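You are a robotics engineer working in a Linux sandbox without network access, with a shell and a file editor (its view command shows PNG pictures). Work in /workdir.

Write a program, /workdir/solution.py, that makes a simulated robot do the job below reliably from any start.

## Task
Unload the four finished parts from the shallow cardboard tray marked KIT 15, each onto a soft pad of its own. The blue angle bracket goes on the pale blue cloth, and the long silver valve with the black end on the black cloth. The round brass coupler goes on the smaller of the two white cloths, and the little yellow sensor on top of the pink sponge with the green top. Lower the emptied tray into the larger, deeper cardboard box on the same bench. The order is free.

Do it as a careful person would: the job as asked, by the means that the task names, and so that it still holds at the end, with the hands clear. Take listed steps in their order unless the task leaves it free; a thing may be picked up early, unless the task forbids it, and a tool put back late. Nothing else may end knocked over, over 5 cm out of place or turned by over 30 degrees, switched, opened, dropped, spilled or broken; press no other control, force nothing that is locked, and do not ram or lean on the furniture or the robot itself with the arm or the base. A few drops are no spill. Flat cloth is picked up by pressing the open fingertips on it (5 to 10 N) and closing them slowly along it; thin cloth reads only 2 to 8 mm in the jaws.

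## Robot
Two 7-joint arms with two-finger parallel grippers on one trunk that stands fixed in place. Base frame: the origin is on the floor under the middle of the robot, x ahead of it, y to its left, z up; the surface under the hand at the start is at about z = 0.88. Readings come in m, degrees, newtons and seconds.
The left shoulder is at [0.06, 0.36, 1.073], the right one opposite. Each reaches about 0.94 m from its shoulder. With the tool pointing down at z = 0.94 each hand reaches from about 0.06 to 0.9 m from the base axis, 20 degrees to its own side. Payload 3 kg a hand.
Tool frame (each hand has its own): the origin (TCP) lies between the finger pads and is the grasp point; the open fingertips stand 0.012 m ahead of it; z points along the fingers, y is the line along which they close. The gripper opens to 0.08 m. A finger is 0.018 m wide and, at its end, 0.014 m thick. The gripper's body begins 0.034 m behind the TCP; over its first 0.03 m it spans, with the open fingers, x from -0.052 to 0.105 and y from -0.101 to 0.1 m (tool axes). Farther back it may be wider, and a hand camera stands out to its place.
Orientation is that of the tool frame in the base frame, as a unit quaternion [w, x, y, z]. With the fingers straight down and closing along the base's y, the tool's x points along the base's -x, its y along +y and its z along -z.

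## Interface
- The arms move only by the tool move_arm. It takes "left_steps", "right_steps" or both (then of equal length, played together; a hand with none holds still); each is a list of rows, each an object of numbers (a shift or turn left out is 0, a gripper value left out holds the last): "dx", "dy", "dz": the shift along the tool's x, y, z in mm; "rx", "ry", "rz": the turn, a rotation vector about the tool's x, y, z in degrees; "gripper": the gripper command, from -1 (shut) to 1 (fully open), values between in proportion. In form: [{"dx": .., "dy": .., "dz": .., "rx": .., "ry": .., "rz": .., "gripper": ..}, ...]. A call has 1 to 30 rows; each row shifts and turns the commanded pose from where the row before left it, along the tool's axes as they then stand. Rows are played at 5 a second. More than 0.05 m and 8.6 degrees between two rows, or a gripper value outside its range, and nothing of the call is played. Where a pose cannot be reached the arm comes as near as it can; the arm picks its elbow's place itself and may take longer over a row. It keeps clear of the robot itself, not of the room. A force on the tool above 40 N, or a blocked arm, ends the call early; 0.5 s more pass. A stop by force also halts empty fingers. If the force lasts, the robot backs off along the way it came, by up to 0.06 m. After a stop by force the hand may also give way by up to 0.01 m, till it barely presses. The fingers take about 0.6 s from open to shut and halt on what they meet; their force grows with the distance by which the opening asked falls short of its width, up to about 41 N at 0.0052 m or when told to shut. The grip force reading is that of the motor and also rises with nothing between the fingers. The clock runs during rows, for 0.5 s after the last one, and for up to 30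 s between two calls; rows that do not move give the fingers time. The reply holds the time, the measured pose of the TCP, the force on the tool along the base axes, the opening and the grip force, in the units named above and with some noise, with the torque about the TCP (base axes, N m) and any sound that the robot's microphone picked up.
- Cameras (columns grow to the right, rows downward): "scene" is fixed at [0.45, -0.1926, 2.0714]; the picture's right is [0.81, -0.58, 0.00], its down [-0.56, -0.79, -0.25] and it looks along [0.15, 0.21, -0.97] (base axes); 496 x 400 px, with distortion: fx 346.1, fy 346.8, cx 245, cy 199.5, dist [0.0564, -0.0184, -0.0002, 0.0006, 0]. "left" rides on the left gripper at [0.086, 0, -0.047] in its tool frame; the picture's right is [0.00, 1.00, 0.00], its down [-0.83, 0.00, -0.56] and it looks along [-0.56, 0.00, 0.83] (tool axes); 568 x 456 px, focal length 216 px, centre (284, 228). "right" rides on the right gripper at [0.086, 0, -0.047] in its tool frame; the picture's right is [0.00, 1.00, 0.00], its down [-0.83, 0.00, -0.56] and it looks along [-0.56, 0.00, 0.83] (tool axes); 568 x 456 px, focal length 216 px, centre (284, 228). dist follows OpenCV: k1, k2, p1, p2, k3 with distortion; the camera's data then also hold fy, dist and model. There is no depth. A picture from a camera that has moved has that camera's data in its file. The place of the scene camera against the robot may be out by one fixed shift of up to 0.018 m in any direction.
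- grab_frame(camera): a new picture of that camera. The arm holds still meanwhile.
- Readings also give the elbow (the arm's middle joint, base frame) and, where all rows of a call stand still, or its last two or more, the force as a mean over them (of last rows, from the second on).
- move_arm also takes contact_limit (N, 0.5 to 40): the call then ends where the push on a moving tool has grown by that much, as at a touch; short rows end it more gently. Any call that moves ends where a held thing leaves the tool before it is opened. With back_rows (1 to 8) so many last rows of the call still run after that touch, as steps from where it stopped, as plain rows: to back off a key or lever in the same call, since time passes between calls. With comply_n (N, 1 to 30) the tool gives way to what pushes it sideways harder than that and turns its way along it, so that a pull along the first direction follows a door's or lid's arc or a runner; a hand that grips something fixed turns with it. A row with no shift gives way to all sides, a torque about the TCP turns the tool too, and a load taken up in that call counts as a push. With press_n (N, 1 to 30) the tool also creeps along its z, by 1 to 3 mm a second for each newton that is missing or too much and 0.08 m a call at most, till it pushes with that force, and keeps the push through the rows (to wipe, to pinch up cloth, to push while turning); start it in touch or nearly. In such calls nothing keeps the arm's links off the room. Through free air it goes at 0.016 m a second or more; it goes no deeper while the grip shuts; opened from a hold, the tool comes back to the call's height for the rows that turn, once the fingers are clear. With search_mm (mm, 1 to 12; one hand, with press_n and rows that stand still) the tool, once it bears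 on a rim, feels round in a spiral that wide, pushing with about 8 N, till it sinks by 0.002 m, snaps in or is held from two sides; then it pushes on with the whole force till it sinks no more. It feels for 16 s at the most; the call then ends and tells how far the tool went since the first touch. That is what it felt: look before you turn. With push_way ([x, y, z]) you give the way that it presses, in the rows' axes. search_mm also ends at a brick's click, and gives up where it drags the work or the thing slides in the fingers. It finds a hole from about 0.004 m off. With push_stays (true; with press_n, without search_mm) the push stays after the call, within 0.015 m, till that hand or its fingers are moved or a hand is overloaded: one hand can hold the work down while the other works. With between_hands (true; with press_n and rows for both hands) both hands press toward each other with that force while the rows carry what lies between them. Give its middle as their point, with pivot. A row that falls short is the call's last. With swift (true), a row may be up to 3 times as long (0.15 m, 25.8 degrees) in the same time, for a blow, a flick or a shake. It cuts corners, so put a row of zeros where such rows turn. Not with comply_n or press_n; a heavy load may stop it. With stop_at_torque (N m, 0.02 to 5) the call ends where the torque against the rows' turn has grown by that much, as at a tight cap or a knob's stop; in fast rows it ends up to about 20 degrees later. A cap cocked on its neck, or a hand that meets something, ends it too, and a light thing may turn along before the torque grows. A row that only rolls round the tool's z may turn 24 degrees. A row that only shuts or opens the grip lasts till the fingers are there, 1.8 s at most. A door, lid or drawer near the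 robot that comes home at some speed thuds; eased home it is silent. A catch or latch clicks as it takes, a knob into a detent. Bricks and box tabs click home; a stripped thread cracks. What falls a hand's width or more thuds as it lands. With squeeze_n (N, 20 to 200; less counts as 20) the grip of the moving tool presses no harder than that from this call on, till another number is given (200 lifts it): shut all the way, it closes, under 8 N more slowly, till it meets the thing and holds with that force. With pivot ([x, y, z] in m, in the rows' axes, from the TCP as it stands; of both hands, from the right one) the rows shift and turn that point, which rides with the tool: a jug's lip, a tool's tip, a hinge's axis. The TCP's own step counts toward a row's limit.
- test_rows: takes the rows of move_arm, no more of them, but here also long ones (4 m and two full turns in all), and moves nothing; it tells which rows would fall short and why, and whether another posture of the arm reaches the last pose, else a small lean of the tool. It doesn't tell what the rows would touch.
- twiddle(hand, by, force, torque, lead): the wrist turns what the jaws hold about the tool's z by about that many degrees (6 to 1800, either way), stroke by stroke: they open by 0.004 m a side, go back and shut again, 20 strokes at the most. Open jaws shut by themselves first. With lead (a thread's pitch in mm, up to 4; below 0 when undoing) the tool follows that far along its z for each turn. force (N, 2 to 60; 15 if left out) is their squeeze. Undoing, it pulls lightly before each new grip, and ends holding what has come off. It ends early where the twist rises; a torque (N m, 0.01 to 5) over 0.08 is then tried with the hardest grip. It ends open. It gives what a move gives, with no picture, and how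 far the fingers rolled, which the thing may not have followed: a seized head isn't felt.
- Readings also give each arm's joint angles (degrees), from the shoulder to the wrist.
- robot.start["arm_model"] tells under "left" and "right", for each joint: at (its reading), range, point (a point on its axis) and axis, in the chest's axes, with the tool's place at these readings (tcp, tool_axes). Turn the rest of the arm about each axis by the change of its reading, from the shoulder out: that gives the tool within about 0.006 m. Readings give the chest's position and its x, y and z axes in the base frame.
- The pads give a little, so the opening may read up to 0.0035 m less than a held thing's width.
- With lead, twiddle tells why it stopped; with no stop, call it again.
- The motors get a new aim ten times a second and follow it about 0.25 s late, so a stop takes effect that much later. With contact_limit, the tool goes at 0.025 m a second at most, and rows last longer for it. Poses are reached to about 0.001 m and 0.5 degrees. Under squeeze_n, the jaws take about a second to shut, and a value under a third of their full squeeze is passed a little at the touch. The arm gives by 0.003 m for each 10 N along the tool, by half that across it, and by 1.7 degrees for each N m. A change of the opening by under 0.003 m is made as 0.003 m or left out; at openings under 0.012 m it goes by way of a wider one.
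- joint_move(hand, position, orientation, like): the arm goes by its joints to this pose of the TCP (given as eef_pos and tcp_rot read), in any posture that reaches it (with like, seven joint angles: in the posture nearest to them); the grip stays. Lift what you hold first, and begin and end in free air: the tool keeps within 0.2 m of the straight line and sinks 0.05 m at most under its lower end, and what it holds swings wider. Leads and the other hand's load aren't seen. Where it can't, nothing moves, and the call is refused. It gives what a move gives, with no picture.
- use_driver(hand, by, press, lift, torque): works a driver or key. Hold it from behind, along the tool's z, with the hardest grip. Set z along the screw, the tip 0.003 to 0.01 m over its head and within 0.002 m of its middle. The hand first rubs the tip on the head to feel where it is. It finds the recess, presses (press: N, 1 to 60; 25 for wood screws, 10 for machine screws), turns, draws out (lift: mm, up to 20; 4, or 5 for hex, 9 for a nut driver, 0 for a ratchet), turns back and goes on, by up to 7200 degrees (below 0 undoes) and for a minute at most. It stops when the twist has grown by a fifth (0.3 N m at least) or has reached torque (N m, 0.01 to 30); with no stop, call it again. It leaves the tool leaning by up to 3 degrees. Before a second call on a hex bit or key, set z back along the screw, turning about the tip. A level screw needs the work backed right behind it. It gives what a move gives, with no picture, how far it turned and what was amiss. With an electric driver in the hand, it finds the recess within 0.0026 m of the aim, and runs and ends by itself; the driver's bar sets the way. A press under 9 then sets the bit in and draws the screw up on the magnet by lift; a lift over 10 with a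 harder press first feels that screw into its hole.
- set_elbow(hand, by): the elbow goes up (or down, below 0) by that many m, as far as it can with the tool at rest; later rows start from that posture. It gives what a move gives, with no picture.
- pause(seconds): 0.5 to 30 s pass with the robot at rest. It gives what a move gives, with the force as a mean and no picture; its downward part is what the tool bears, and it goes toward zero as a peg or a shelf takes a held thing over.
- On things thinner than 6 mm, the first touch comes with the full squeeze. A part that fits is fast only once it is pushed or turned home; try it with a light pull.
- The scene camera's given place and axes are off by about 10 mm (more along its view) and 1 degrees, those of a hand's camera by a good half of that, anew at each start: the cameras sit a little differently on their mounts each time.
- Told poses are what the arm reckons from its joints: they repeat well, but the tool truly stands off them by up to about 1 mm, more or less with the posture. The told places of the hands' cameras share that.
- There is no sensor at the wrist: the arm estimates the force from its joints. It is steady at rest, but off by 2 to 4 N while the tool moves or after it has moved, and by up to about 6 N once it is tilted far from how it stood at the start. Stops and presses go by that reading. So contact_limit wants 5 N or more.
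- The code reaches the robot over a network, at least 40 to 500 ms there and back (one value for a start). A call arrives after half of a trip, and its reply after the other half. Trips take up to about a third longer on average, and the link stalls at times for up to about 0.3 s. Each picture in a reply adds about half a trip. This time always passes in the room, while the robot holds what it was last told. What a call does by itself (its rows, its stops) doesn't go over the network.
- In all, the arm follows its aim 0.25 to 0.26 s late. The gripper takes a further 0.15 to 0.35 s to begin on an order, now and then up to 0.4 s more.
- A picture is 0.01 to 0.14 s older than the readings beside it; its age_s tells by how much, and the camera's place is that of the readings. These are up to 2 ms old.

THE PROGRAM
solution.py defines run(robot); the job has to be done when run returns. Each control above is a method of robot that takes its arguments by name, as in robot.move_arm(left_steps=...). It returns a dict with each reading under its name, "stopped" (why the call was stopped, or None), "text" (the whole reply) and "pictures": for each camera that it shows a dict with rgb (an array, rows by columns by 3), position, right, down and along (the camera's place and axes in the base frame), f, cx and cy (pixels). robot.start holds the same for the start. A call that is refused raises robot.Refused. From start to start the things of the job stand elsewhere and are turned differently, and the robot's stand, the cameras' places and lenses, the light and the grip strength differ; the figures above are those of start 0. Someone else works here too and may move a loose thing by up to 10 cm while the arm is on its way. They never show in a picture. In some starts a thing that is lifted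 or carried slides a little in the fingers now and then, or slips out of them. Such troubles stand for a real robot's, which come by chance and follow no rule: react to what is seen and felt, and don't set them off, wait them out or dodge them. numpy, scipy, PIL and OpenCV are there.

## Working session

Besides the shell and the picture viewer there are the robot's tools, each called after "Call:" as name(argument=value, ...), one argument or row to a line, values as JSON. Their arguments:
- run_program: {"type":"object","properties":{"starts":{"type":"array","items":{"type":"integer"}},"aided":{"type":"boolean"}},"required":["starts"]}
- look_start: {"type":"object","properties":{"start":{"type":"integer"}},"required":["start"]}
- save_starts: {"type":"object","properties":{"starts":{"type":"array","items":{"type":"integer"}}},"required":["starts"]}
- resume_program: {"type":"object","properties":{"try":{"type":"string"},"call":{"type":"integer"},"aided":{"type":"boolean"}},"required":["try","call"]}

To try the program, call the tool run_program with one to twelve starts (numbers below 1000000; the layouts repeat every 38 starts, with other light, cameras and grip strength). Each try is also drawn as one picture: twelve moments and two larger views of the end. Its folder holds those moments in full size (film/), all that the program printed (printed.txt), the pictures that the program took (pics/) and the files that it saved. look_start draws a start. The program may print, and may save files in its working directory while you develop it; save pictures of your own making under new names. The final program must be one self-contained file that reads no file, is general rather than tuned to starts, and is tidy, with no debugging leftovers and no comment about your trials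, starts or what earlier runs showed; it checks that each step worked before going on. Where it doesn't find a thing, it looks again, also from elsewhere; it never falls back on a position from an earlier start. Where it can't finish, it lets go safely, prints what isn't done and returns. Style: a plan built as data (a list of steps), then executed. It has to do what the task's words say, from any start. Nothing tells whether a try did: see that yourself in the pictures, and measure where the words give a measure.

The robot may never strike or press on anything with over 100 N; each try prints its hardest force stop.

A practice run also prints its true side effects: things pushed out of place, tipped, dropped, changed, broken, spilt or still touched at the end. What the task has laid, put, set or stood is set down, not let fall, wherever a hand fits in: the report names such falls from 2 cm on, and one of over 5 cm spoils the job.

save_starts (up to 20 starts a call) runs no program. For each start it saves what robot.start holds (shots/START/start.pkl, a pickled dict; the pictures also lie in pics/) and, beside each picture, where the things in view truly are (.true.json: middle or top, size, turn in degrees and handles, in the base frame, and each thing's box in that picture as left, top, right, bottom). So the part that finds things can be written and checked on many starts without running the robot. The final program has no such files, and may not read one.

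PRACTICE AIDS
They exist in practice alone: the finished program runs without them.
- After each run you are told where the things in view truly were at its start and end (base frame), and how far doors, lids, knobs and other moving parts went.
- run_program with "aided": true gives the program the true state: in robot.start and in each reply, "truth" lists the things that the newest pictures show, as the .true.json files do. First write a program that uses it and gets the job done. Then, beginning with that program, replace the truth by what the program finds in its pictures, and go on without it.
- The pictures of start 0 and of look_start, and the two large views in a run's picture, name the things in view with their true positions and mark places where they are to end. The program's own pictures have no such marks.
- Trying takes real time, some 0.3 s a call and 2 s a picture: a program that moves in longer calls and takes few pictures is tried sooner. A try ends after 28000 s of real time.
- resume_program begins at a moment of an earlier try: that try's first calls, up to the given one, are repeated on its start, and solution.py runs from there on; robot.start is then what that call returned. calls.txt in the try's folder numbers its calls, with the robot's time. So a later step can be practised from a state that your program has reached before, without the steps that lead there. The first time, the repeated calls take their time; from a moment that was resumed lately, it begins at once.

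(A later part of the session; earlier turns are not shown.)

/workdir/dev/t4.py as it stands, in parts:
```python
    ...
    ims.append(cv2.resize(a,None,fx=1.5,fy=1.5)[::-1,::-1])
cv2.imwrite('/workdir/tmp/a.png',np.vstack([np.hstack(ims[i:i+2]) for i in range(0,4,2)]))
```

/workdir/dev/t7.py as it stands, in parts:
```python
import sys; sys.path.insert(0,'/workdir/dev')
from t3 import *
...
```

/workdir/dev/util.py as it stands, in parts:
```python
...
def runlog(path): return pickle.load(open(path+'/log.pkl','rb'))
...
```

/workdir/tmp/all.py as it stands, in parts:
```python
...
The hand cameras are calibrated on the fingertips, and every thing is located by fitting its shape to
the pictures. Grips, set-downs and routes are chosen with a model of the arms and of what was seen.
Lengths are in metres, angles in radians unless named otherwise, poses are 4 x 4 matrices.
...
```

```bash
cd /workdir; cut -c1-190 runs/007_start0/printed.txt | uniq | head -150
```

```text
  #1 move_arm left t=2.6 [0.5038, 0.3521, 1.2501] open 0.0801 F [-0.1, -0.4, -0.5]  
  #2 pic left
  #3 pic right
  #4 move_arm left t=5.8 [0.5037, 0.3515, 1.2502] open 0.0801 F [-0.5, -0.3, 0.4]  
  #5 pic left
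  #6 pic right
  #7 move_arm left t=8.9 [0.5036, 0.352, 1.2503] open 0.0801 F [0.0, -1.4, 0.2]  
  #8 joint_move left t=18.3 [0.3599, 0.5002, 1.2099] open 0.0801 F [0.8, 0.5, 0.9]  
  #9 joint_move right t=20.9 [0.6462, -0.0353, 0.9849] open 0.0801 F [0.4, -0.6, -0.1]  
  #10 move_arm right t=22.4 [0.6461, -0.0353, 0.9847] open 0.0195 F [0.1, -0.7, -1.0]  
  #11 pic right
  #12 move_arm right t=23.8 [0.6399, -0.0353, 0.9698] open 0.0195 F [0.1, -1.7, -0.7]  
  #13 move_arm right t=26.4 [0.639, -0.0357, 0.9203] open 0.0195 F [2.0, -1.8, 0.2] {'contact_limit': 9} 
  #14 move_arm right t=27.5 [0.6391, -0.0358, 0.9203] open 0.0051 F [3.0, -0.6, -0.6] {'squeeze_n': 200} 
  #15 move_arm right t=29.1 [0.6389, -0.0357, 0.9852] open 0.0051 F [1.9, -2.1, -3.7]  
  #16 joint_move right t=31.6 [0.3771, -0.065, 0.9822] open 0.0051 F [0.2, -0.6, -2.7]  
  #17 pic right
  #18 move_arm right t=32.9 [0.3786, -0.0679, 0.9714] open 0.0051 F [0.8, -1.3, -1.9]  
  #19 move_arm right t=35.2 [0.3777, -0.0678, 0.9288] open 0.0051 F [1.9, -2.6, -3.1] {'contact_limit': 9} 
  #20 move_arm right t=37.8 [0.3778, -0.0678, 0.9169] open 0.0051 F [0.2, -3.1, -3.3] {'contact_limit': 6} stopped in row 9 (right hand): the force on the tool changed by as much as was aske
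  #21 pause right t=39.2 [0.3779, -0.0677, 0.917] open 0.0051 F [0.3, -2.7, -3.0] {'seconds': 0.7} 
  #22 move_arm right t=40.2 [0.3779, -0.0676, 0.9172] open 0.0189 F [-1.0, -1.8, -2.3]  
  #23 move_arm right t=41.8 [0.3775, -0.0677, 0.9808] open 0.0189 F [1.8, 0.9, 0.8]  
  #24 pic right
  #25 joint_move right t=44.8 [0.3792, -0.2348, 1.0722] open 0.0189 F [1.6, 0.5, 0.0]  
  #26 joint_move right t=47.0 [0.3599, -0.5003, 1.2104] open 0.0189 F [0.1, -1.2, -1.0]  
  #27 joint_move left t=50.3 [0.7425, 0.0759, 0.9775] open 0.0801 F [0.8, 0.7, 1.5]  
  #28 move_arm left t=51.5 [0.7426, 0.0761, 0.9776] open 0.0399 F [1.1, 0.6, 1.7]  
  #29 pic left
  #30 move_arm left t=53.9 [0.743, 0.0765, 0.9643] open 0.0399 F [-0.3, 0.0, 0.2]  
  #31 move_arm left t=56.5 [0.7426, 0.0767, 0.9122] open 0.0399 F [0.3, -0.5, 0.8] {'contact_limit': 9} 
  #32 move_arm left t=57.8 [0.7426, 0.0766, 0.9121] open 0.0297 F [0.8, -0.2, 0.6] {'squeeze_n': 200} 
  #33 move_arm left t=59.5 [0.7426, 0.0767, 0.977] open 0.0297 F [0.5, -0.4, -2.7]  
  #34 joint_move left t=62.5 [0.4416, 0.1913, 0.9921] open 0.0 F [-1.5, 0.5, -0.9]  stopped (left hand): the held thing left the tool; the commanded pose is now the measured 
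  #35 pause right t=63.9 [0.3603, -0.5, 1.2101] open 0.0189 F [1.6, -1.7, 0.3] {'seconds': 0.7} 
  #36 move_arm left t=65.3 [0.4422, 0.1906, 0.9913] open 0.0399 F [-0.1, 0.8, -1.1]  
  #37 move_arm left t=66.8 [0.4422, 0.1911, 1.0404] open 0.0399 F [-0.5, 1.0, -1.3]  
the valve slipped out of the fingers
  #38 joint_move left t=68.2 [0.4424, 0.1368, 1.0989] open 0.0399 F [0.4, 0.1, -0.6]  
  #39 move_arm left t=69.6 [0.4424, 0.137, 1.0986] open 0.0801 F [0.3, -0.1, -0.7]  
  #40 pic left
  #41 joint_move left t=76.2 [0.3592, 0.4997, 1.21] open 0.0801 F [-0.5, -0.6, 0.2]  
  #42 joint_move right t=79.6 [0.666, 0.0719, 0.9816] open 0.0189 F [1.0, -1.2, -1.6]  
  #43 move_arm right t=80.9 [0.6659, 0.0718, 0.982] open 0.0471 F [-0.5, -1.5, -0.4]  
  #44 pic right
the coupler is no longer where it was
  #45 joint_move right t=84.1 [0.6367, 0.1227, 1.0751] open 0.0471 F [0.7, -2.3, -0.8]  
  #46 move_arm right t=85.3 [0.6368, 0.1227, 1.0752] open 0.0801 F [1.0, -1.3, -0.3]  
  #47 pic right
  #48 joint_move right t=91.3 [0.3596, -0.5001, 1.2103] open 0.0801 F [2.3, -1.4, 0.0]  
  #49 joint_move left t=94.5 [0.6491, 0.102, 1.0754] open 0.0801 F [0.0, -0.3, 0.1]  
  #50 pic left
  #51 joint_move left t=99.4 [0.6667, 0.0718, 0.9825] open 0.0801 F [0.2, 1.3, -0.9]  
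  #52 move_arm left t=101.5 [0.6666, 0.0704, 0.9823] open 0.0471 F [0.2, 1.7, -0.2]  
  #53 pic left
  #54 move_arm left t=103.4 [0.6683, 0.0707, 0.9668] open 0.0471 F [0.6, -0.1, 0.5]  
  #55 move_arm left t=106.1 [0.6678, 0.0708, 0.9163] open 0.0471 F [0.7, 0.7, -0.5] {'contact_limit': 9} 
  #56 move_arm left t=107.9 [0.6673, 0.0711, 0.917] open 0.0228 F [-0.1, -0.3, -0.3] {'squeeze_n': 200} 
  #57 move_arm left t=109.6 [0.6678, 0.0708, 0.982] open 0.0228 F [-0.5, 0.6, -0.4]  
  #58 joint_move left t=111.3 [0.5858, -0.0249, 0.9798] open 0.0228 F [1.1, 0.8, -0.3]  
  #59 joint_move left t=114.1 [0.3573, -0.318, 0.9802] open 0.0228 F [1.4, -0.2, -0.6]  
  #60 pic left
  #61 move_arm left t=115.6 [0.3547, -0.3139, 0.9589] open 0.0228 F [0.3, -0.3, -1.4]  
  #62 move_arm left t=117.9 [0.3547, -0.3142, 0.9173] open 0.0228 F [0.8, 0.0, -1.8] {'contact_limit': 9} 
  #63 move_arm left t=119.3 [0.3548, -0.3142, 0.915] open 0.0228 F [2.1, -0.8, 1.0] {'contact_limit': 6} stopped in row 4 (left hand): the force on the tool changed by as much as was asked; 
  #64 pause right t=120.7 [0.3597, -0.5002, 1.2099] open 0.0801 F [2.5, 0.5, -1.5] {'seconds': 0.7} 
  #65 move_arm left t=121.7 [0.3548, -0.3142, 0.9149] open 0.0468 F [2.1, -0.8, 0.5]  
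  #66 move_arm left t=123.3 [0.3548, -0.3136, 0.9787] open 0.0468 F [1.1, 0.5, -1.6]  
  #67 pic left
  #68 joint_move left t=128.3 [0.36, 0.5004, 1.21] open 0.0468 F [0.1, -0.1, 1.3]  
  #69 joint_move right t=130.3 [0.3881, -0.2666, 1.0753] open 0.0801 F [1.2, -1.3, 1.1]  
  #70 pic right
  #71 joint_move right t=136.1 [0.3592, -0.2841, 1.075] open 0.0801 F [2.1, -1.8, -0.9]  
  #72 pic right
  #73 joint_move right t=142.7 [0.3432, -0.4216, 1.0454] open 0.0801 F [-0.1, -0.8, 0.8]  
  #74 pic right
  #75 joint_move right t=147.0 [0.2764, -0.4218, 1.1791] open 0.0801 F [1.4, 0.2, -1.4]  
  #76 pic right
  #77 joint_move right t=150.7 [0.3603, -0.4999, 1.2102] open 0.0801 F [0.8, -1.7, -1.0]  
  #78 joint_move left t=154.1 [0.4044, -0.1733, 1.0451] open 0.0468 F [0.4, 1.0, -0.3]  
  #79 move_arm left t=155.3 [0.4046, -0.1729, 1.0452] open 0.0798 F [0.4, 0.9, -0.3]  
  #80 pic left
  #81 joint_move left t=161.8 [0.3596, 0.5003, 1.2098] open 0.0798 F [-0.3, -0.6, -0.1]  
  #82 joint_move right t=165.6 [0.3845, -0.3272, 1.0489] open 0.0801 F [2.6, -0.5, -0.1]  
  #83 joint_move right t=167.5 [0.5846, -0.2348, 1.0451] open 0.0801 F [3.6, -1.6, -0.5]  
  #84 pic right
  #85 joint_move right t=172.4 [0.4676, -0.0431, 1.0454] open 0.0801 F [-1.2, -1.9, -1.1]  
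  #86 pic right
  #87 joint_move right t=178.1 [0.4342, -0.3041, 1.1043] open 0.0801 F [1.6, -0.9, 1.4]  
  #88 joint_move right t=180.6 [0.4017, -0.4868, 1.1073] open 0.0801 F [3.5, 0.4, -1.0]  
  #89 joint_move right t=181.9 [0.4137, -0.6222, 1.1028] open 0.0801 F [0.6, 0.6, -2.1]  
  #90 pic right
  #91 joint_move right t=188.0 [0.3672, -0.5675, 1.1453] open 0.0801 F [0.7, 0.6, -2.3]  
  #92 joint_move right t=191.9 [0.8102, -0.1035, 1.0993] open 0.0801 F [0.3, 2.1, -1.1]  
  #93 joint_move right t=194.0 [0.7398, -0.0399, 0.9675] open 0.0801 F [0.9, -0.8, -2.6]  
  #94 move_arm right t=195.3 [0.74, -0.04, 0.9675] open 0.0399 F [-0.1, -1.7, -3.9]  
  #95 pic right
  #96 move_arm right t=196.4 [0.7379, -0.0362, 0.9525] open 0.0399 F [1.3, 0.2, -0.6]  
  #97 move_arm right t=199.1 [0.7367, -0.0361, 0.9018] open 0.0399 F [-0.2, 0.9, -0.7] {'contact_limit': 9} 
  #98 move_arm right t=200.3 [0.7367, -0.0361, 0.9019] open 0.0261 F [-0.2, 0.4, -0.6] {'squeeze_n': 200} 
  #99 move_arm right t=202.0 [0.7371, -0.0362, 0.9672] open 0.0261 F [1.4, 0.5, -3.2]  
  #100 joint_move right t=204.9 [0.8511, -0.0097, 0.9946] open 0.0261 F [0.8, -1.0, -0.7]  
  #101 pic right
  #102 joint_move right t=207.7 [0.8463, -0.024, 1.0006] open 0.0261 F [1.4, 0.5, -1.8]  
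  #103 pic right
  #104 move_arm right t=209.0 [0.8435, -0.029, 0.9869] open 0.0261 F [1.8, -2.6, 1.3]  
  #105 move_arm right t=211.3 [0.8433, -0.0288, 0.945] open 0.0261 F [-1.1, 0.1, -1.9] {'contact_limit': 9} 
  #106 move_arm right t=213.9 [0.8435, -0.029, 0.9279] open 0.0261 F [3.0, 0.0, 1.3] {'contact_limit': 6} 
  #107 move_arm right t=215.6 [0.8431, -0.0277, 0.9993] open 0.0261 F [2.4, -0.8, -3.5]  
  #108 pic right
  #109 move_arm right t=216.8 [0.8437, -0.0283, 0.9868] open 0.0261 F [1.7, 1.2, -2.3]  
  #110 move_arm right t=219.4 [0.8437, -0.028, 0.9433] open 0.0261 F [0.5, 0.3, -0.5] {'contact_limit': 9} 
  #111 move_arm right t=221.8 [0.844, -0.0283, 0.9277] open 0.0261 F [0.5, 0.6, 3.2] {'contact_limit': 6} 
  #112 move_arm right t=223.5 [0.8443, -0.0279, 0.9985] open 0.0261 F [2.5, 0.5, -1.0]  
  #113 joint_move right t=224.3 [0.8443, -0.0279, 1.0008] open 0.0261 F [0.6, -0.2, -1.4]  
  #114 pic right
  #115 move_arm right t=225.8 [0.8434, -0.0276, 0.9858] open 0.0261 F [1.6, -1.9, -2.3]  
  #116 move_arm right t=228.1 [0.8437, -0.0276, 0.9448] open 0.0261 F [1.0, -0.1, -0.9] {'contact_limit': 9} 
  #117 move_arm right t=230.9 [0.844, -0.0279, 0.9275] open 0.0261 F [-1.0, 0.3, 3.0] {'contact_limit': 6} 
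  #118 move_arm right t=232.7 [0.8438, -0.028, 0.9988] open 0.0261 F [1.1, 0.7, -2.0]  
  #119 pic right
  #120 move_arm right t=233.9 [0.8429, -0.0279, 0.985] open 0.0261 F [-0.8, -0.1, -1.6]  
  #121 move_arm right t=236.2 [0.8437, -0.0276, 0.9451] open 0.0261 F [2.0, -0.1, -2.4] {'contact_limit': 9} 
  #122 move_arm right t=238.9 [0.8438, -0.0287, 0.9284] open 0.0261 F [1.0, 0.0, 1.1] {'contact_limit': 6} 
  #123 move_arm right t=240.5 [0.8435, -0.0287, 0.9992] open 0.0261 F [0.3, 1.3, -2.0]  
  #124 pic right
the sensor could not be set down
  #125 joint_move right t=242.4 [0.8434, -0.1293, 0.969] open 0.0261 F [0.6, -0.3, -1.9]  
  #126 pic right
  #127 move_arm right t=243.7 [0.8434, -0.1295, 0.9545] open 0.0261 F [0.6, 0.1, -2.7]  
  #128 move_arm right t=246.0 [0.8419, -0.1294, 0.9118] open 0.0261 F [0.6, -1.1, -1.1] {'contact_limit': 9} 
  #129 move_arm right t=248.4 [0.8429, -0.1297, 0.9012] open 0.0261 F [0.7, 2.1, 0.4] {'contact_limit': 6} stopped in row 9 (right hand): the force on the tool changed by as much as was aske
  #130 pause right t=249.8 [0.8429, -0.1297, 0.9012] open 0.0261 F [0.6, 1.8, 0.2] {'seconds': 0.7} 
  #131 move_arm right t=251.0 [0.8422, -0.1289, 0.9014] open 0.0399 F [0.5, 1.6, -1.3]  
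  #132 move_arm right t=252.7 [0.8421, -0.1296, 0.9671] open 0.0399 F [1.6, 1.3, -0.7]  
  #133 joint_move right t=254.1 [0.8508, -0.1166, 0.9639] open 0.0399 F [-0.7, 2.1, -0.3]  
  #134 move_arm right t=255.4 [0.8513, -0.1169, 0.9643] open 0.048 F [1.5, -0.1, -2.5]  
  #135 pic right
  #136 move_arm right t=257.5 [0.8406, -0.1288, 0.9487] open 0.048 F [1.1, -0.9, -2.9]  
  #137 move_arm right t=260.1 [0.8402, -0.1274, 0.8993] open 0.048 F [0.7, 0.0, -0.6] {'contact_limit': 9} 
  #138 move_arm right t=261.9 [0.8403, -0.1275, 0.8993] open 0.0255 F [0.5, 0.1, -1.0] {'squeeze_n': 200} 
  #139 move_arm right t=263.5 [0.8403, -0.1276, 0.9636] open 0.0255 F [1.1, 1.4, -1.5]  
  #140 joint_move right t=266.4 [0.8474, -0.0081, 0.9969] open 0.0255 F [2.1, -0.3, -0.6]  
  #141 pic right
the sensor could not be set down
  #142 joint_move right t=268.5 [0.8488, -0.1144, 0.9652] open 0.0255 F [1.9, 0.0, -1.4]  
  #143 pic right
  #144 joint_move right t=271.0 [0.8476, -0.1227, 0.97] open 0.0255 F [-1.5, -0.7, -2.4]  
  #145 pic right
  #146 move_arm right t=272.3 [0.8455, -0.1262, 0.9557] open 0.0255 F [-0.9, 1.6, -2.0]  
```

View /workdir/runs/007_start0/film.png

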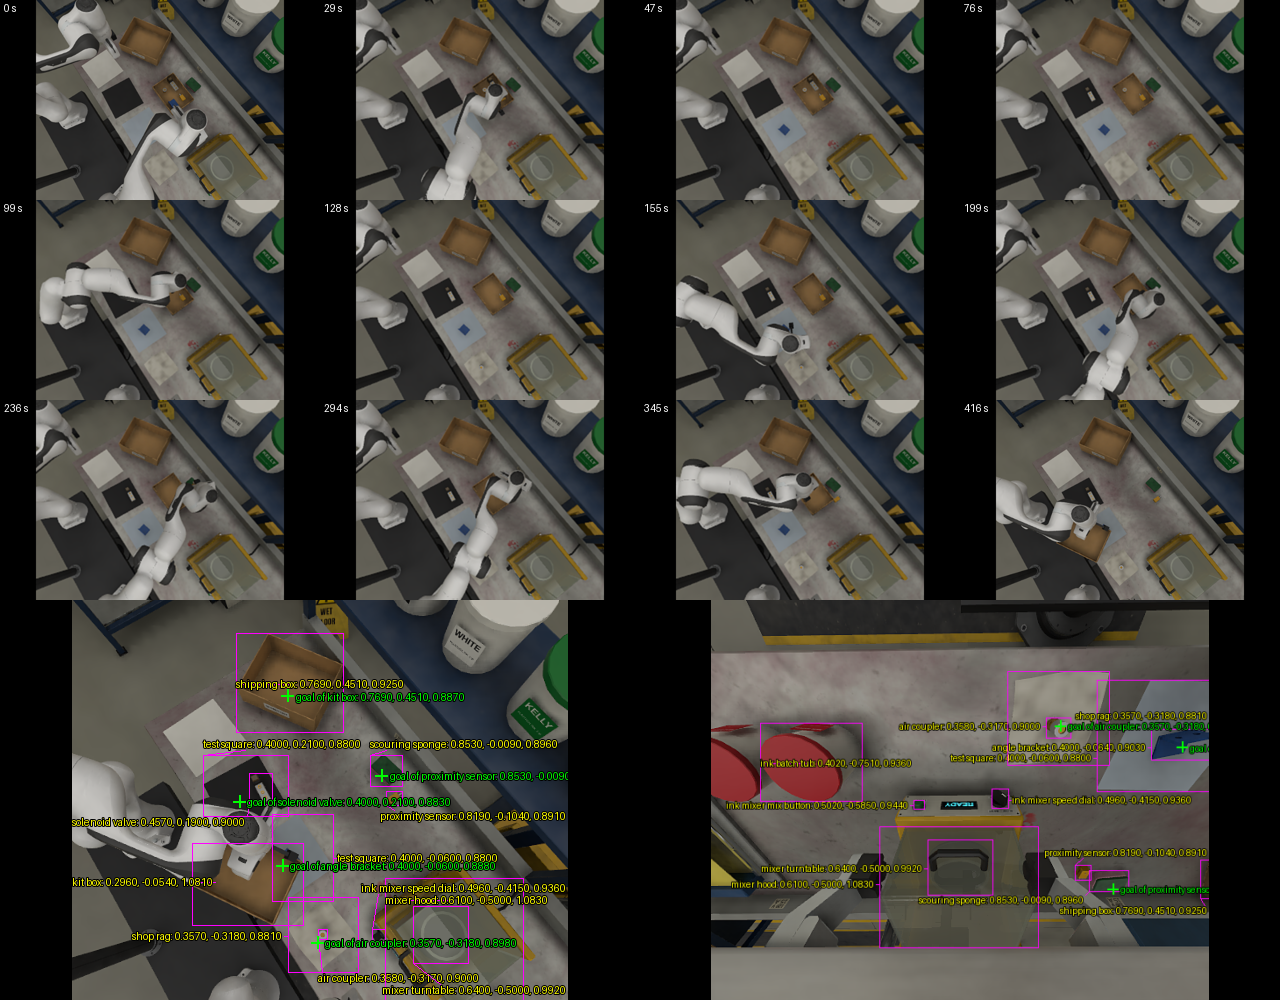

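```bash
cd /workdir; cut -c1-150 runs/007_start0/printed.txt | uniq | sed -n 151,215p | grep -v "pic " | cut -c1-110; cat > dev/sheet.py <<'E'
"""python dev/sheet.py RUN i j k ... : contact sheet of pictures by call number"""
import sys; sys.path.insert(0,'/workdir/dev')
import util as U, numpy as np, cv2
L=U.runlog('/workdir/runs/'+sys.argv[1]); ims=[]
for i in map(int,sys.argv[2:]):
    p=list(L[i][2]['pictures'].values())[-1]; im=np.clip(p['rgb'][...,::-1]*1.25,0,255).astype(np.uint8).copy(); cv2.putText(im,str(i),(5,20),0,.7,(0,255,255),2); ims.append(im[:400])
while len(ims)%3: ims.append(ims[0]*0)
cv2.imwrite('/workdir/tmp/a.png',np.vstack([np.hstack(ims[i:i+3]) for i in range(0,len(ims),3)]))
E
python dev/sheet.py 007_start0 11 17 24 29 40 44 53 60 67
```

```text
  #147 move_arm right t=274.6 [0.8462, -0.1247, 0.9142] open 0.0255 F [1.5, 1.5, -1.4] {'contact_limit': 9} 
  #148 move_arm right t=276.8 [0.846, -0.1254, 0.9047] open 0.0255 F [0.6, 1.1, 0.4] {'contact_limit': 6} stop
  #149 pause right t=278.2 [0.846, -0.1253, 0.9047] open 0.0255 F [0.3, 0.9, 0.2] {'seconds': 0.7} 
  #150 move_arm right t=279.4 [0.846, -0.1253, 0.9047] open 0.0486 F [0.3, 1.0, 0.0]  
  #151 move_arm right t=281.1 [0.846, -0.1256, 0.9698] open 0.0486 F [-0.8, 0.8, -0.9]  
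  #152 joint_move right t=282.6 [0.852, -0.1167, 0.9637] open 0.0486 F [-0.3, 0.9, -3.3]  
  #153 move_arm right t=283.4 [0.8519, -0.1166, 0.9641] open 0.0486 F [1.0, 0.1, -2.7]  
  #155 move_arm right t=285.6 [0.8418, -0.1277, 0.9492] open 0.0486 F [1.4, -0.7, -1.1]  
  #156 move_arm right t=288.3 [0.8424, -0.1268, 0.8984] open 0.0486 F [0.9, -0.2, 0.4] {'contact_limit': 9} 
  #157 move_arm right t=290.1 [0.8424, -0.1267, 0.8988] open 0.0261 F [2.5, 0.7, -0.5] {'squeeze_n': 200} 
  #158 move_arm right t=291.7 [0.8426, -0.127, 0.9634] open 0.0261 F [2.6, -0.8, -3.7]  
  #159 joint_move right t=294.1 [0.848, -0.01, 0.9963] open 0.0261 F [0.8, -0.4, -1.3]  
the sensor could not be set down
  #161 joint_move right t=295.9 [0.8478, -0.1141, 0.9648] open 0.0261 F [-0.5, 0.5, -1.3]  
  #163 joint_move right t=297.4 [0.8218, -0.1426, 0.9594] open 0.0261 F [3.4, -2.1, -0.2]  
  #165 move_arm right t=298.6 [0.8212, -0.1433, 0.9462] open 0.0261 F [-0.5, 0.2, -0.3]  
  #166 move_arm right t=301.1 [0.8213, -0.1424, 0.903] open 0.0261 F [0.0, -0.8, 0.4] {'contact_limit': 9} 
  #167 move_arm right t=302.8 [0.8219, -0.1424, 0.9013] open 0.0261 F [1.9, -0.6, -0.8] {'contact_limit': 6} s
  #168 pause right t=304.1 [0.8214, -0.1424, 0.9015] open 0.0261 F [1.4, -2.1, -0.3] {'seconds': 0.7} 
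  #169 move_arm right t=305.4 [0.8214, -0.1423, 0.9015] open 0.048 F [1.5, -1.6, -0.5]  
  #170 move_arm right t=307.2 [0.8213, -0.1423, 0.9653] open 0.048 F [-0.2, -1.7, 0.2]  
  #171 joint_move right t=309.0 [0.8195, -0.1439, 0.9648] open 0.048 F [0.5, -1.1, -2.5]  
  #172 move_arm right t=309.9 [0.8195, -0.1438, 0.9643] open 0.048 F [0.8, -0.5, -2.8]  
  #174 move_arm right t=311.2 [0.818, -0.1437, 0.9487] open 0.048 F [1.4, -1.6, -1.7]  
  #175 move_arm right t=313.9 [0.8177, -0.1433, 0.8996] open 0.048 F [1.9, -0.5, -1.3] {'contact_limit': 9} 
  #176 move_arm right t=315.6 [0.8177, -0.1432, 0.8994] open 0.0258 F [2.0, -0.3, -1.2] {'squeeze_n': 200} 
  #177 move_arm right t=317.3 [0.8179, -0.1434, 0.9639] open 0.0258 F [0.1, 0.6, -2.1]  
  #178 joint_move right t=319.4 [0.8472, -0.0083, 0.9965] open 0.0258 F [1.2, -0.1, -0.4]  
the sensor could not be set down
  #180 joint_move right t=321.6 [0.8452, -0.1173, 0.965] open 0.0258 F [0.9, -0.2, -2.4]  
  #182 joint_move right t=324.1 [0.8429, -0.1048, 0.9642] open 0.0 F [1.5, -0.1, -0.2]  stopped (right hand): 
  #183 pause right t=325.5 [0.8432, -0.1062, 0.9648] open 0.0 F [2.3, -2.3, 0.8] {'seconds': 0.7} 
  #184 move_arm right t=326.8 [0.8432, -0.1061, 0.9648] open 0.048 F [2.3, -2.3, 0.8]  
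  #185 move_arm right t=328.4 [0.8432, -0.1065, 1.029] open 0.048 F [1.3, -3.1, -0.6]  
the sensor slipped out of the fingers
  #186 joint_move right t=329.9 [0.7658, -0.1095, 1.0785] open 0.048 F [0.2, -0.9, -1.8]  
  #187 move_arm right t=331.1 [0.7658, -0.1091, 1.0788] open 0.0801 F [0.5, 0.7, -1.1]  
  #189 joint_move right t=338.9 [0.3596, -0.4998, 1.2095] open 0.0801 F [0.5, 1.5, -0.5]  
  #190 joint_move left t=342.2 [0.6129, 0.0227, 1.0391] open 0.0798 F [-1.1, -0.5, -0.1]  
  #191 move_arm left t=344.6 [0.6122, 0.0219, 1.0388] open 0.0183 F [-0.2, 0.2, -0.5]  
  #193 move_arm left t=346.6 [0.6133, 0.0226, 0.969] open 0.0183 F [-0.9, -0.4, -0.5]  
  #194 move_arm left t=349.4 [0.6133, 0.0236, 0.9194] open 0.0183 F [0.0, -0.1, 1.0] {'contact_limit': 9} 
  #195 move_arm left t=350.6 [0.6126, 0.0238, 0.9192] open 0.0039 F [0.2, -1.1, 0.2] {'squeeze_n': 200} 
  #196 move_arm left t=352.9 [0.6126, 0.0238, 1.0396] open 0.0039 F [-1.0, 0.5, -2.7]  
  #197 joint_move left t=354.9 [0.7053, 0.4176, 1.0587] open 0.0039 F [-0.3, -1.5, -1.5]  
  #199 joint_move left t=357.6 [0.7502, 0.417, 1.2103] open 0.0039 F [0.4, 0.2, -2.0]  
  #201 joint_move left t=360.1 [0.7058, 0.4153, 1.0581] open 0.0039 F [-0.1, -0.8, -1.4]  
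  #203 joint_move left t=362.8 [0.7515, 0.4166, 1.2108] open 0.0039 F [-0.5, -0.7, -1.7]  
  #205 joint_move left t=365.3 [0.7058, 0.4155, 1.0585] open 0.0039 F [0.6, -0.2, -0.3]  
  #207 joint_move left t=367.9 [0.7516, 0.4161, 1.211] open 0.0039 F [0.9, 0.1, -2.2]  
```

View /workdir/tmp/a.png

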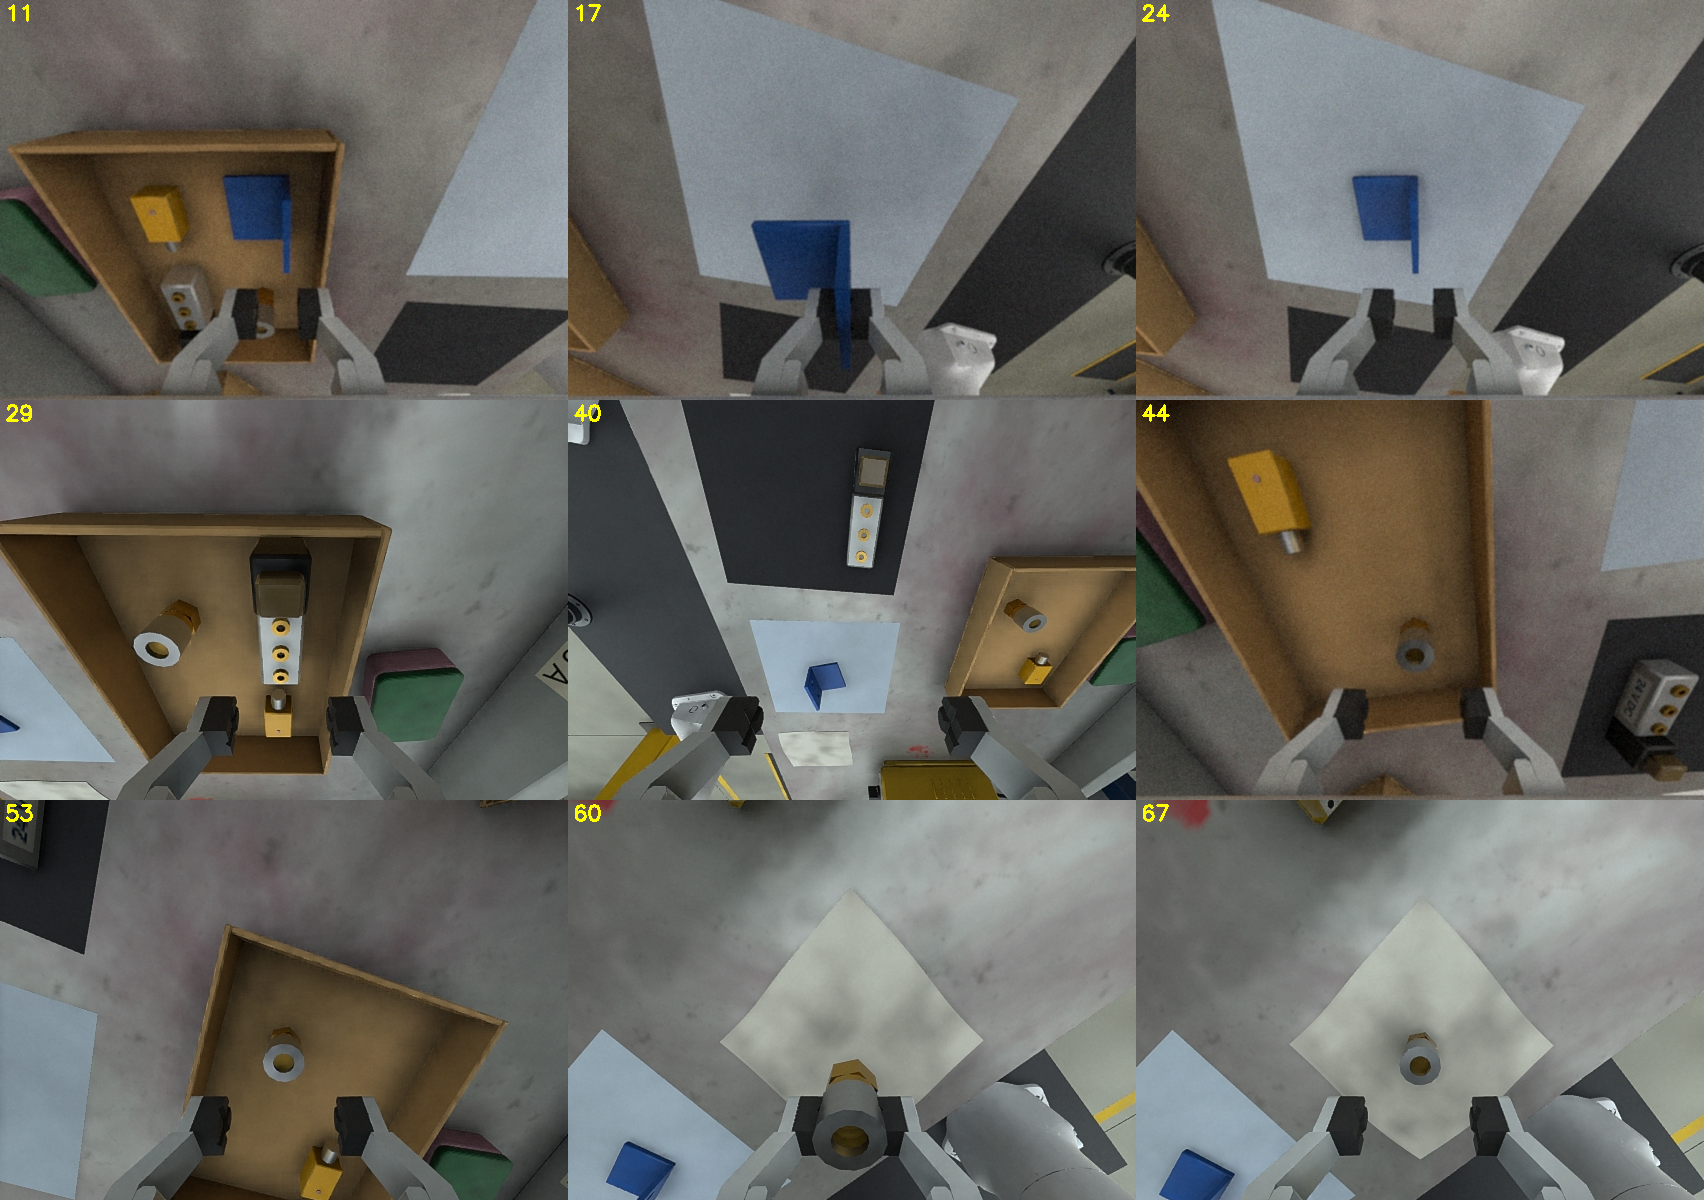

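```bash
cd /workdir; python dev/sheet.py 007_start0 95 101 103 124 141 154 192 198 200; python - <<'E'
import sys; sys.path.insert(0,'/workdir/dev')
import util as U
L=U.runlog('/workdir/runs/007_start0')
for i in (29,60,101,198):
    for t in L[i][2]['truth']:
        if t['name'] in U.NAMES and 'rag' not in t['name']: print(i,t)
print(L[34][2]['text'][:700])
E
```

```text
29 {'name': 'angle bracket', 'centre': [0.4, -0.064, 0.903], 'size': [0.06, 0.05, 0.045], 'yaw': 103.0, 'tilt': 0, 'foot_top_z': [0.88, 0.925]}
29 {'name': 'solenoid valve', 'centre': [0.741, 0.078, 0.904], 'size': [0.104, 0.03, 0.04], 'yaw': 90.0, 'tilt': 0, 'foot_top_z': [0.884, 0.924]}
29 {'name': 'air coupler', 'centre': [0.666, 0.073, 0.903], 'size': [0.027, 0.024, 0.038], 'yaw': 90.0, 'tilt': 0, 'foot_top_z': [0.884, 0.922]}
29 {'name': 'proximity sensor', 'centre': [0.738, -0.032, 0.895], 'size': [0.054, 0.026, 0.022], 'yaw': 90.0, 'tilt': 0, 'foot_top_z': [0.884, 0.906]}
29 {'name': 'scouring sponge', 'centre': [0.854, -0.009, 0.896], 'corners': [[0.818, 0.032, 0.897], [0.83, -0.057, 0.909], [0.89, -0.049, 0.897], [0.878, 0.04, 0.883]], 'top_z': 0.912}
29 {'name': 'kit box', 'centre': [0.7, 0.022, 0.902], 'size': [0.24, 0.18, 0.045], 'yaw': 90.0, 'tilt': 0, 'foot_top_z': [0.88, 0.925]}
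29 {'name': 'shipping box', 'centre': [0.769, 0.451, 0.925], 'size': [0.3, 0.24, 0.09], 'yaw': -61.0, 'tilt': 0, 'foot_top_z': [0.88, 0.97]}
60 {'name': 'angle bracket', 'centre': [0.4, -0.064, 0.903], 'size': [0.06, 0.05, 0.045], 'yaw': 103.0, 'tilt': 0, 'foot_top_z': [0.88, 0.925]}
60 {'name': 'solenoid valve', 'centre': [0.457, 0.19, 0.9], 'size': [0.104, 0.03, 0.04], 'yaw': 84.0, 'tilt': 0, 'foot_top_z': [0.88, 0.92]}
60 {'name': 'air coupler', 'centre': [0.36, -0.32, 0.966], 'size': [0.027, 0.024, 0.038], 'yaw': -60.0, 'tilt': 0, 'foot_top_z': [0.947, 0.985]}
60 {'name': 'proximity sensor', 'centre': [0.738, -0.032, 0.895], 'size': [0.054, 0.026, 0.022], 'yaw': 90.0, 'tilt': 0, 'foot_top_z': [0.884, 0.906]}
60 {'name': 'scouring sponge', 'centre': [0.854, -0.009, 0.896], 'corners': [[0.818, 0.032, 0.897], [0.83, -0.057, 0.909], [0.89, -0.049, 0.897], [0.878, 0.04, 0.883]], 'top_z': 0.912}
60 {'name': 'kit box', 'centre': [0.7, 0.022, 0.902], 'size': [0.24, 0.18, 0.045], 'yaw': 90.0, 'tilt': 0, 'foot_top_z': [0.88, 0.925]}
60 {'name': 'shipping box', 'centre': [0.769, 0.451, 0.925], 'size': [0.3, 0.24, 0.09], 'yaw': -61.0, 'tilt': 0, 'foot_top_z': [0.88, 0.97]}
101 {'name': 'angle bracket', 'centre': [0.4, -0.064, 0.903], 'size': [0.06, 0.05, 0.045], 'yaw': 103.0, 'tilt': 0, 'foot_top_z': [0.88, 0.925]}
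101 {'name': 'solenoid valve', 'centre': [0.457, 0.19, 0.9], 'size': [0.104, 0.03, 0.04], 'yaw': 84.0, 'tilt': 0, 'foot_top_z': [0.88, 0.92]}
101 {'name': 'air coupler', 'centre': [0.358, -0.317, 0.9], 'size': [0.027, 0.024, 0.038], 'yaw': -60.0, 'tilt': 0, 'foot_top_z': [0.881, 0.919]}
101 {'name': 'proximity sensor', 'centre': [0.855, -0.008, 0.987], 'size': [0.054, 0.026, 0.022], 'yaw': 22.0, 'tilt': 0, 'foot_top_z': [0.976, 0.999]}
101 {'name': 'scouring sponge', 'centre': [0.854, -0.009, 0.896], 'corners': [[0.818, 0.032, 0.897], [0.83, -0.057, 0.909], [0.89, -0.049, 0.897], [0.878, 0.04, 0.883]], 'top_z': 0.912}
101 {'name': 'kit box', 'centre': [0.7, 0.022, 0.902], 'size': [0.24, 0.18, 0.045], 'yaw': 90.0, 'tilt': 0, 'foot_top_z': [0.88, 0.925]}
101 {'name': 'shipping box', 'centre': [0.769, 0.451, 0.925], 'size': [0.3, 0.24, 0.09], 'yaw': -61.0, 'tilt': 0, 'foot_top_z': [0.88, 0.97]}
198 {'name': 'angle bracket', 'centre': [0.4, -0.064, 0.903], 'size': [0.06, 0.05, 0.045], 'yaw': 103.0, 'tilt': 0, 'foot_top_z': [0.88, 0.925]}
198 {'name': 'solenoid valve', 'centre': [0.457, 0.19, 0.9], 'size': [0.104, 0.03, 0.04], 'yaw': 84.0, 'tilt': 0, 'foot_top_z': [0.88, 0.92]}
198 {'name': 'air coupler', 'centre': [0.358, -0.317, 0.9], 'size': [0.027, 0.024, 0.038], 'yaw': -60.0, 'tilt': 0, 'foot_top_z': [0.881, 0.919]}
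198 {'name': 'proximity sensor', 'centre': [0.819, -0.104, 0.891], 'size': [0.054, 0.026, 0.022], 'yaw': -1.0, 'tilt': 0, 'foot_top_z': [0.88, 0.902]}
198 {'name': 'scouring sponge', 'centre': [0.853, -0.009, 0.896], 'corners': [[0.817, 0.031, 0.897], [0.83, -0.057, 0.909], [0.889, -0.049, 0.883], [0.876, 0.04, 0.883]], 'top_z': 0.912}
198 {'name': 'kit box', 'centre': [0.781, 0.457, 1.034], 'size': [0.24, 0.18, 0.045], 'yaw': 119.0, 'tilt': 5, 'foot_top_z': [1.003, 1.065]}
198 {'name': 'shipping box', 'centre': [0.769, 0.451, 0.925], 'size': [0.3, 0.24, 0.09], 'yaw': -61.0, 'tilt': 0, 'foot_top_z': [0.88, 0.97]}
time_s: 62.5
left_eef_pos: [0.4416, 0.1913, 0.9921]
left_tcp_rot: [0.004, 0.734, 0.679, 0.002]
left_wrist_force: [-1.5, 0.5, -0.9]
left_torque: [-0.08, -0.15, 0.01]
left_opening: 0.0
left_gripper_force: 32.0
left_joint angles: [24.1, -16.2, -0.2, 149.2, -0.1, 46.6, -70.4]
left_elbow: [0.0521, 0.364, 1.3991]
right_eef_pos: [0.3592, -0.4992, 1.2112]
right_tcp_rot: [0.001, 0.0, 1.0, 0.0]
right_wrist_force: [1.6, -1.2, -0.7]
right_torque: [0.28, 0.14, 0.03]
right_opening: 0.0189
right_gripper_force: 0.0
right_joint angles: [-24.9, -41.3, -0.1, 135.7, 0.0, 85.5, -25.0]
right_elbow: [-0.073, -0.2979, 1.365]
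chest position: [-0.0008, 0.0003, 1.0729]
chest axes: [[1.0, 0.0001, 0.0006], [-0.0001, 1.0
```

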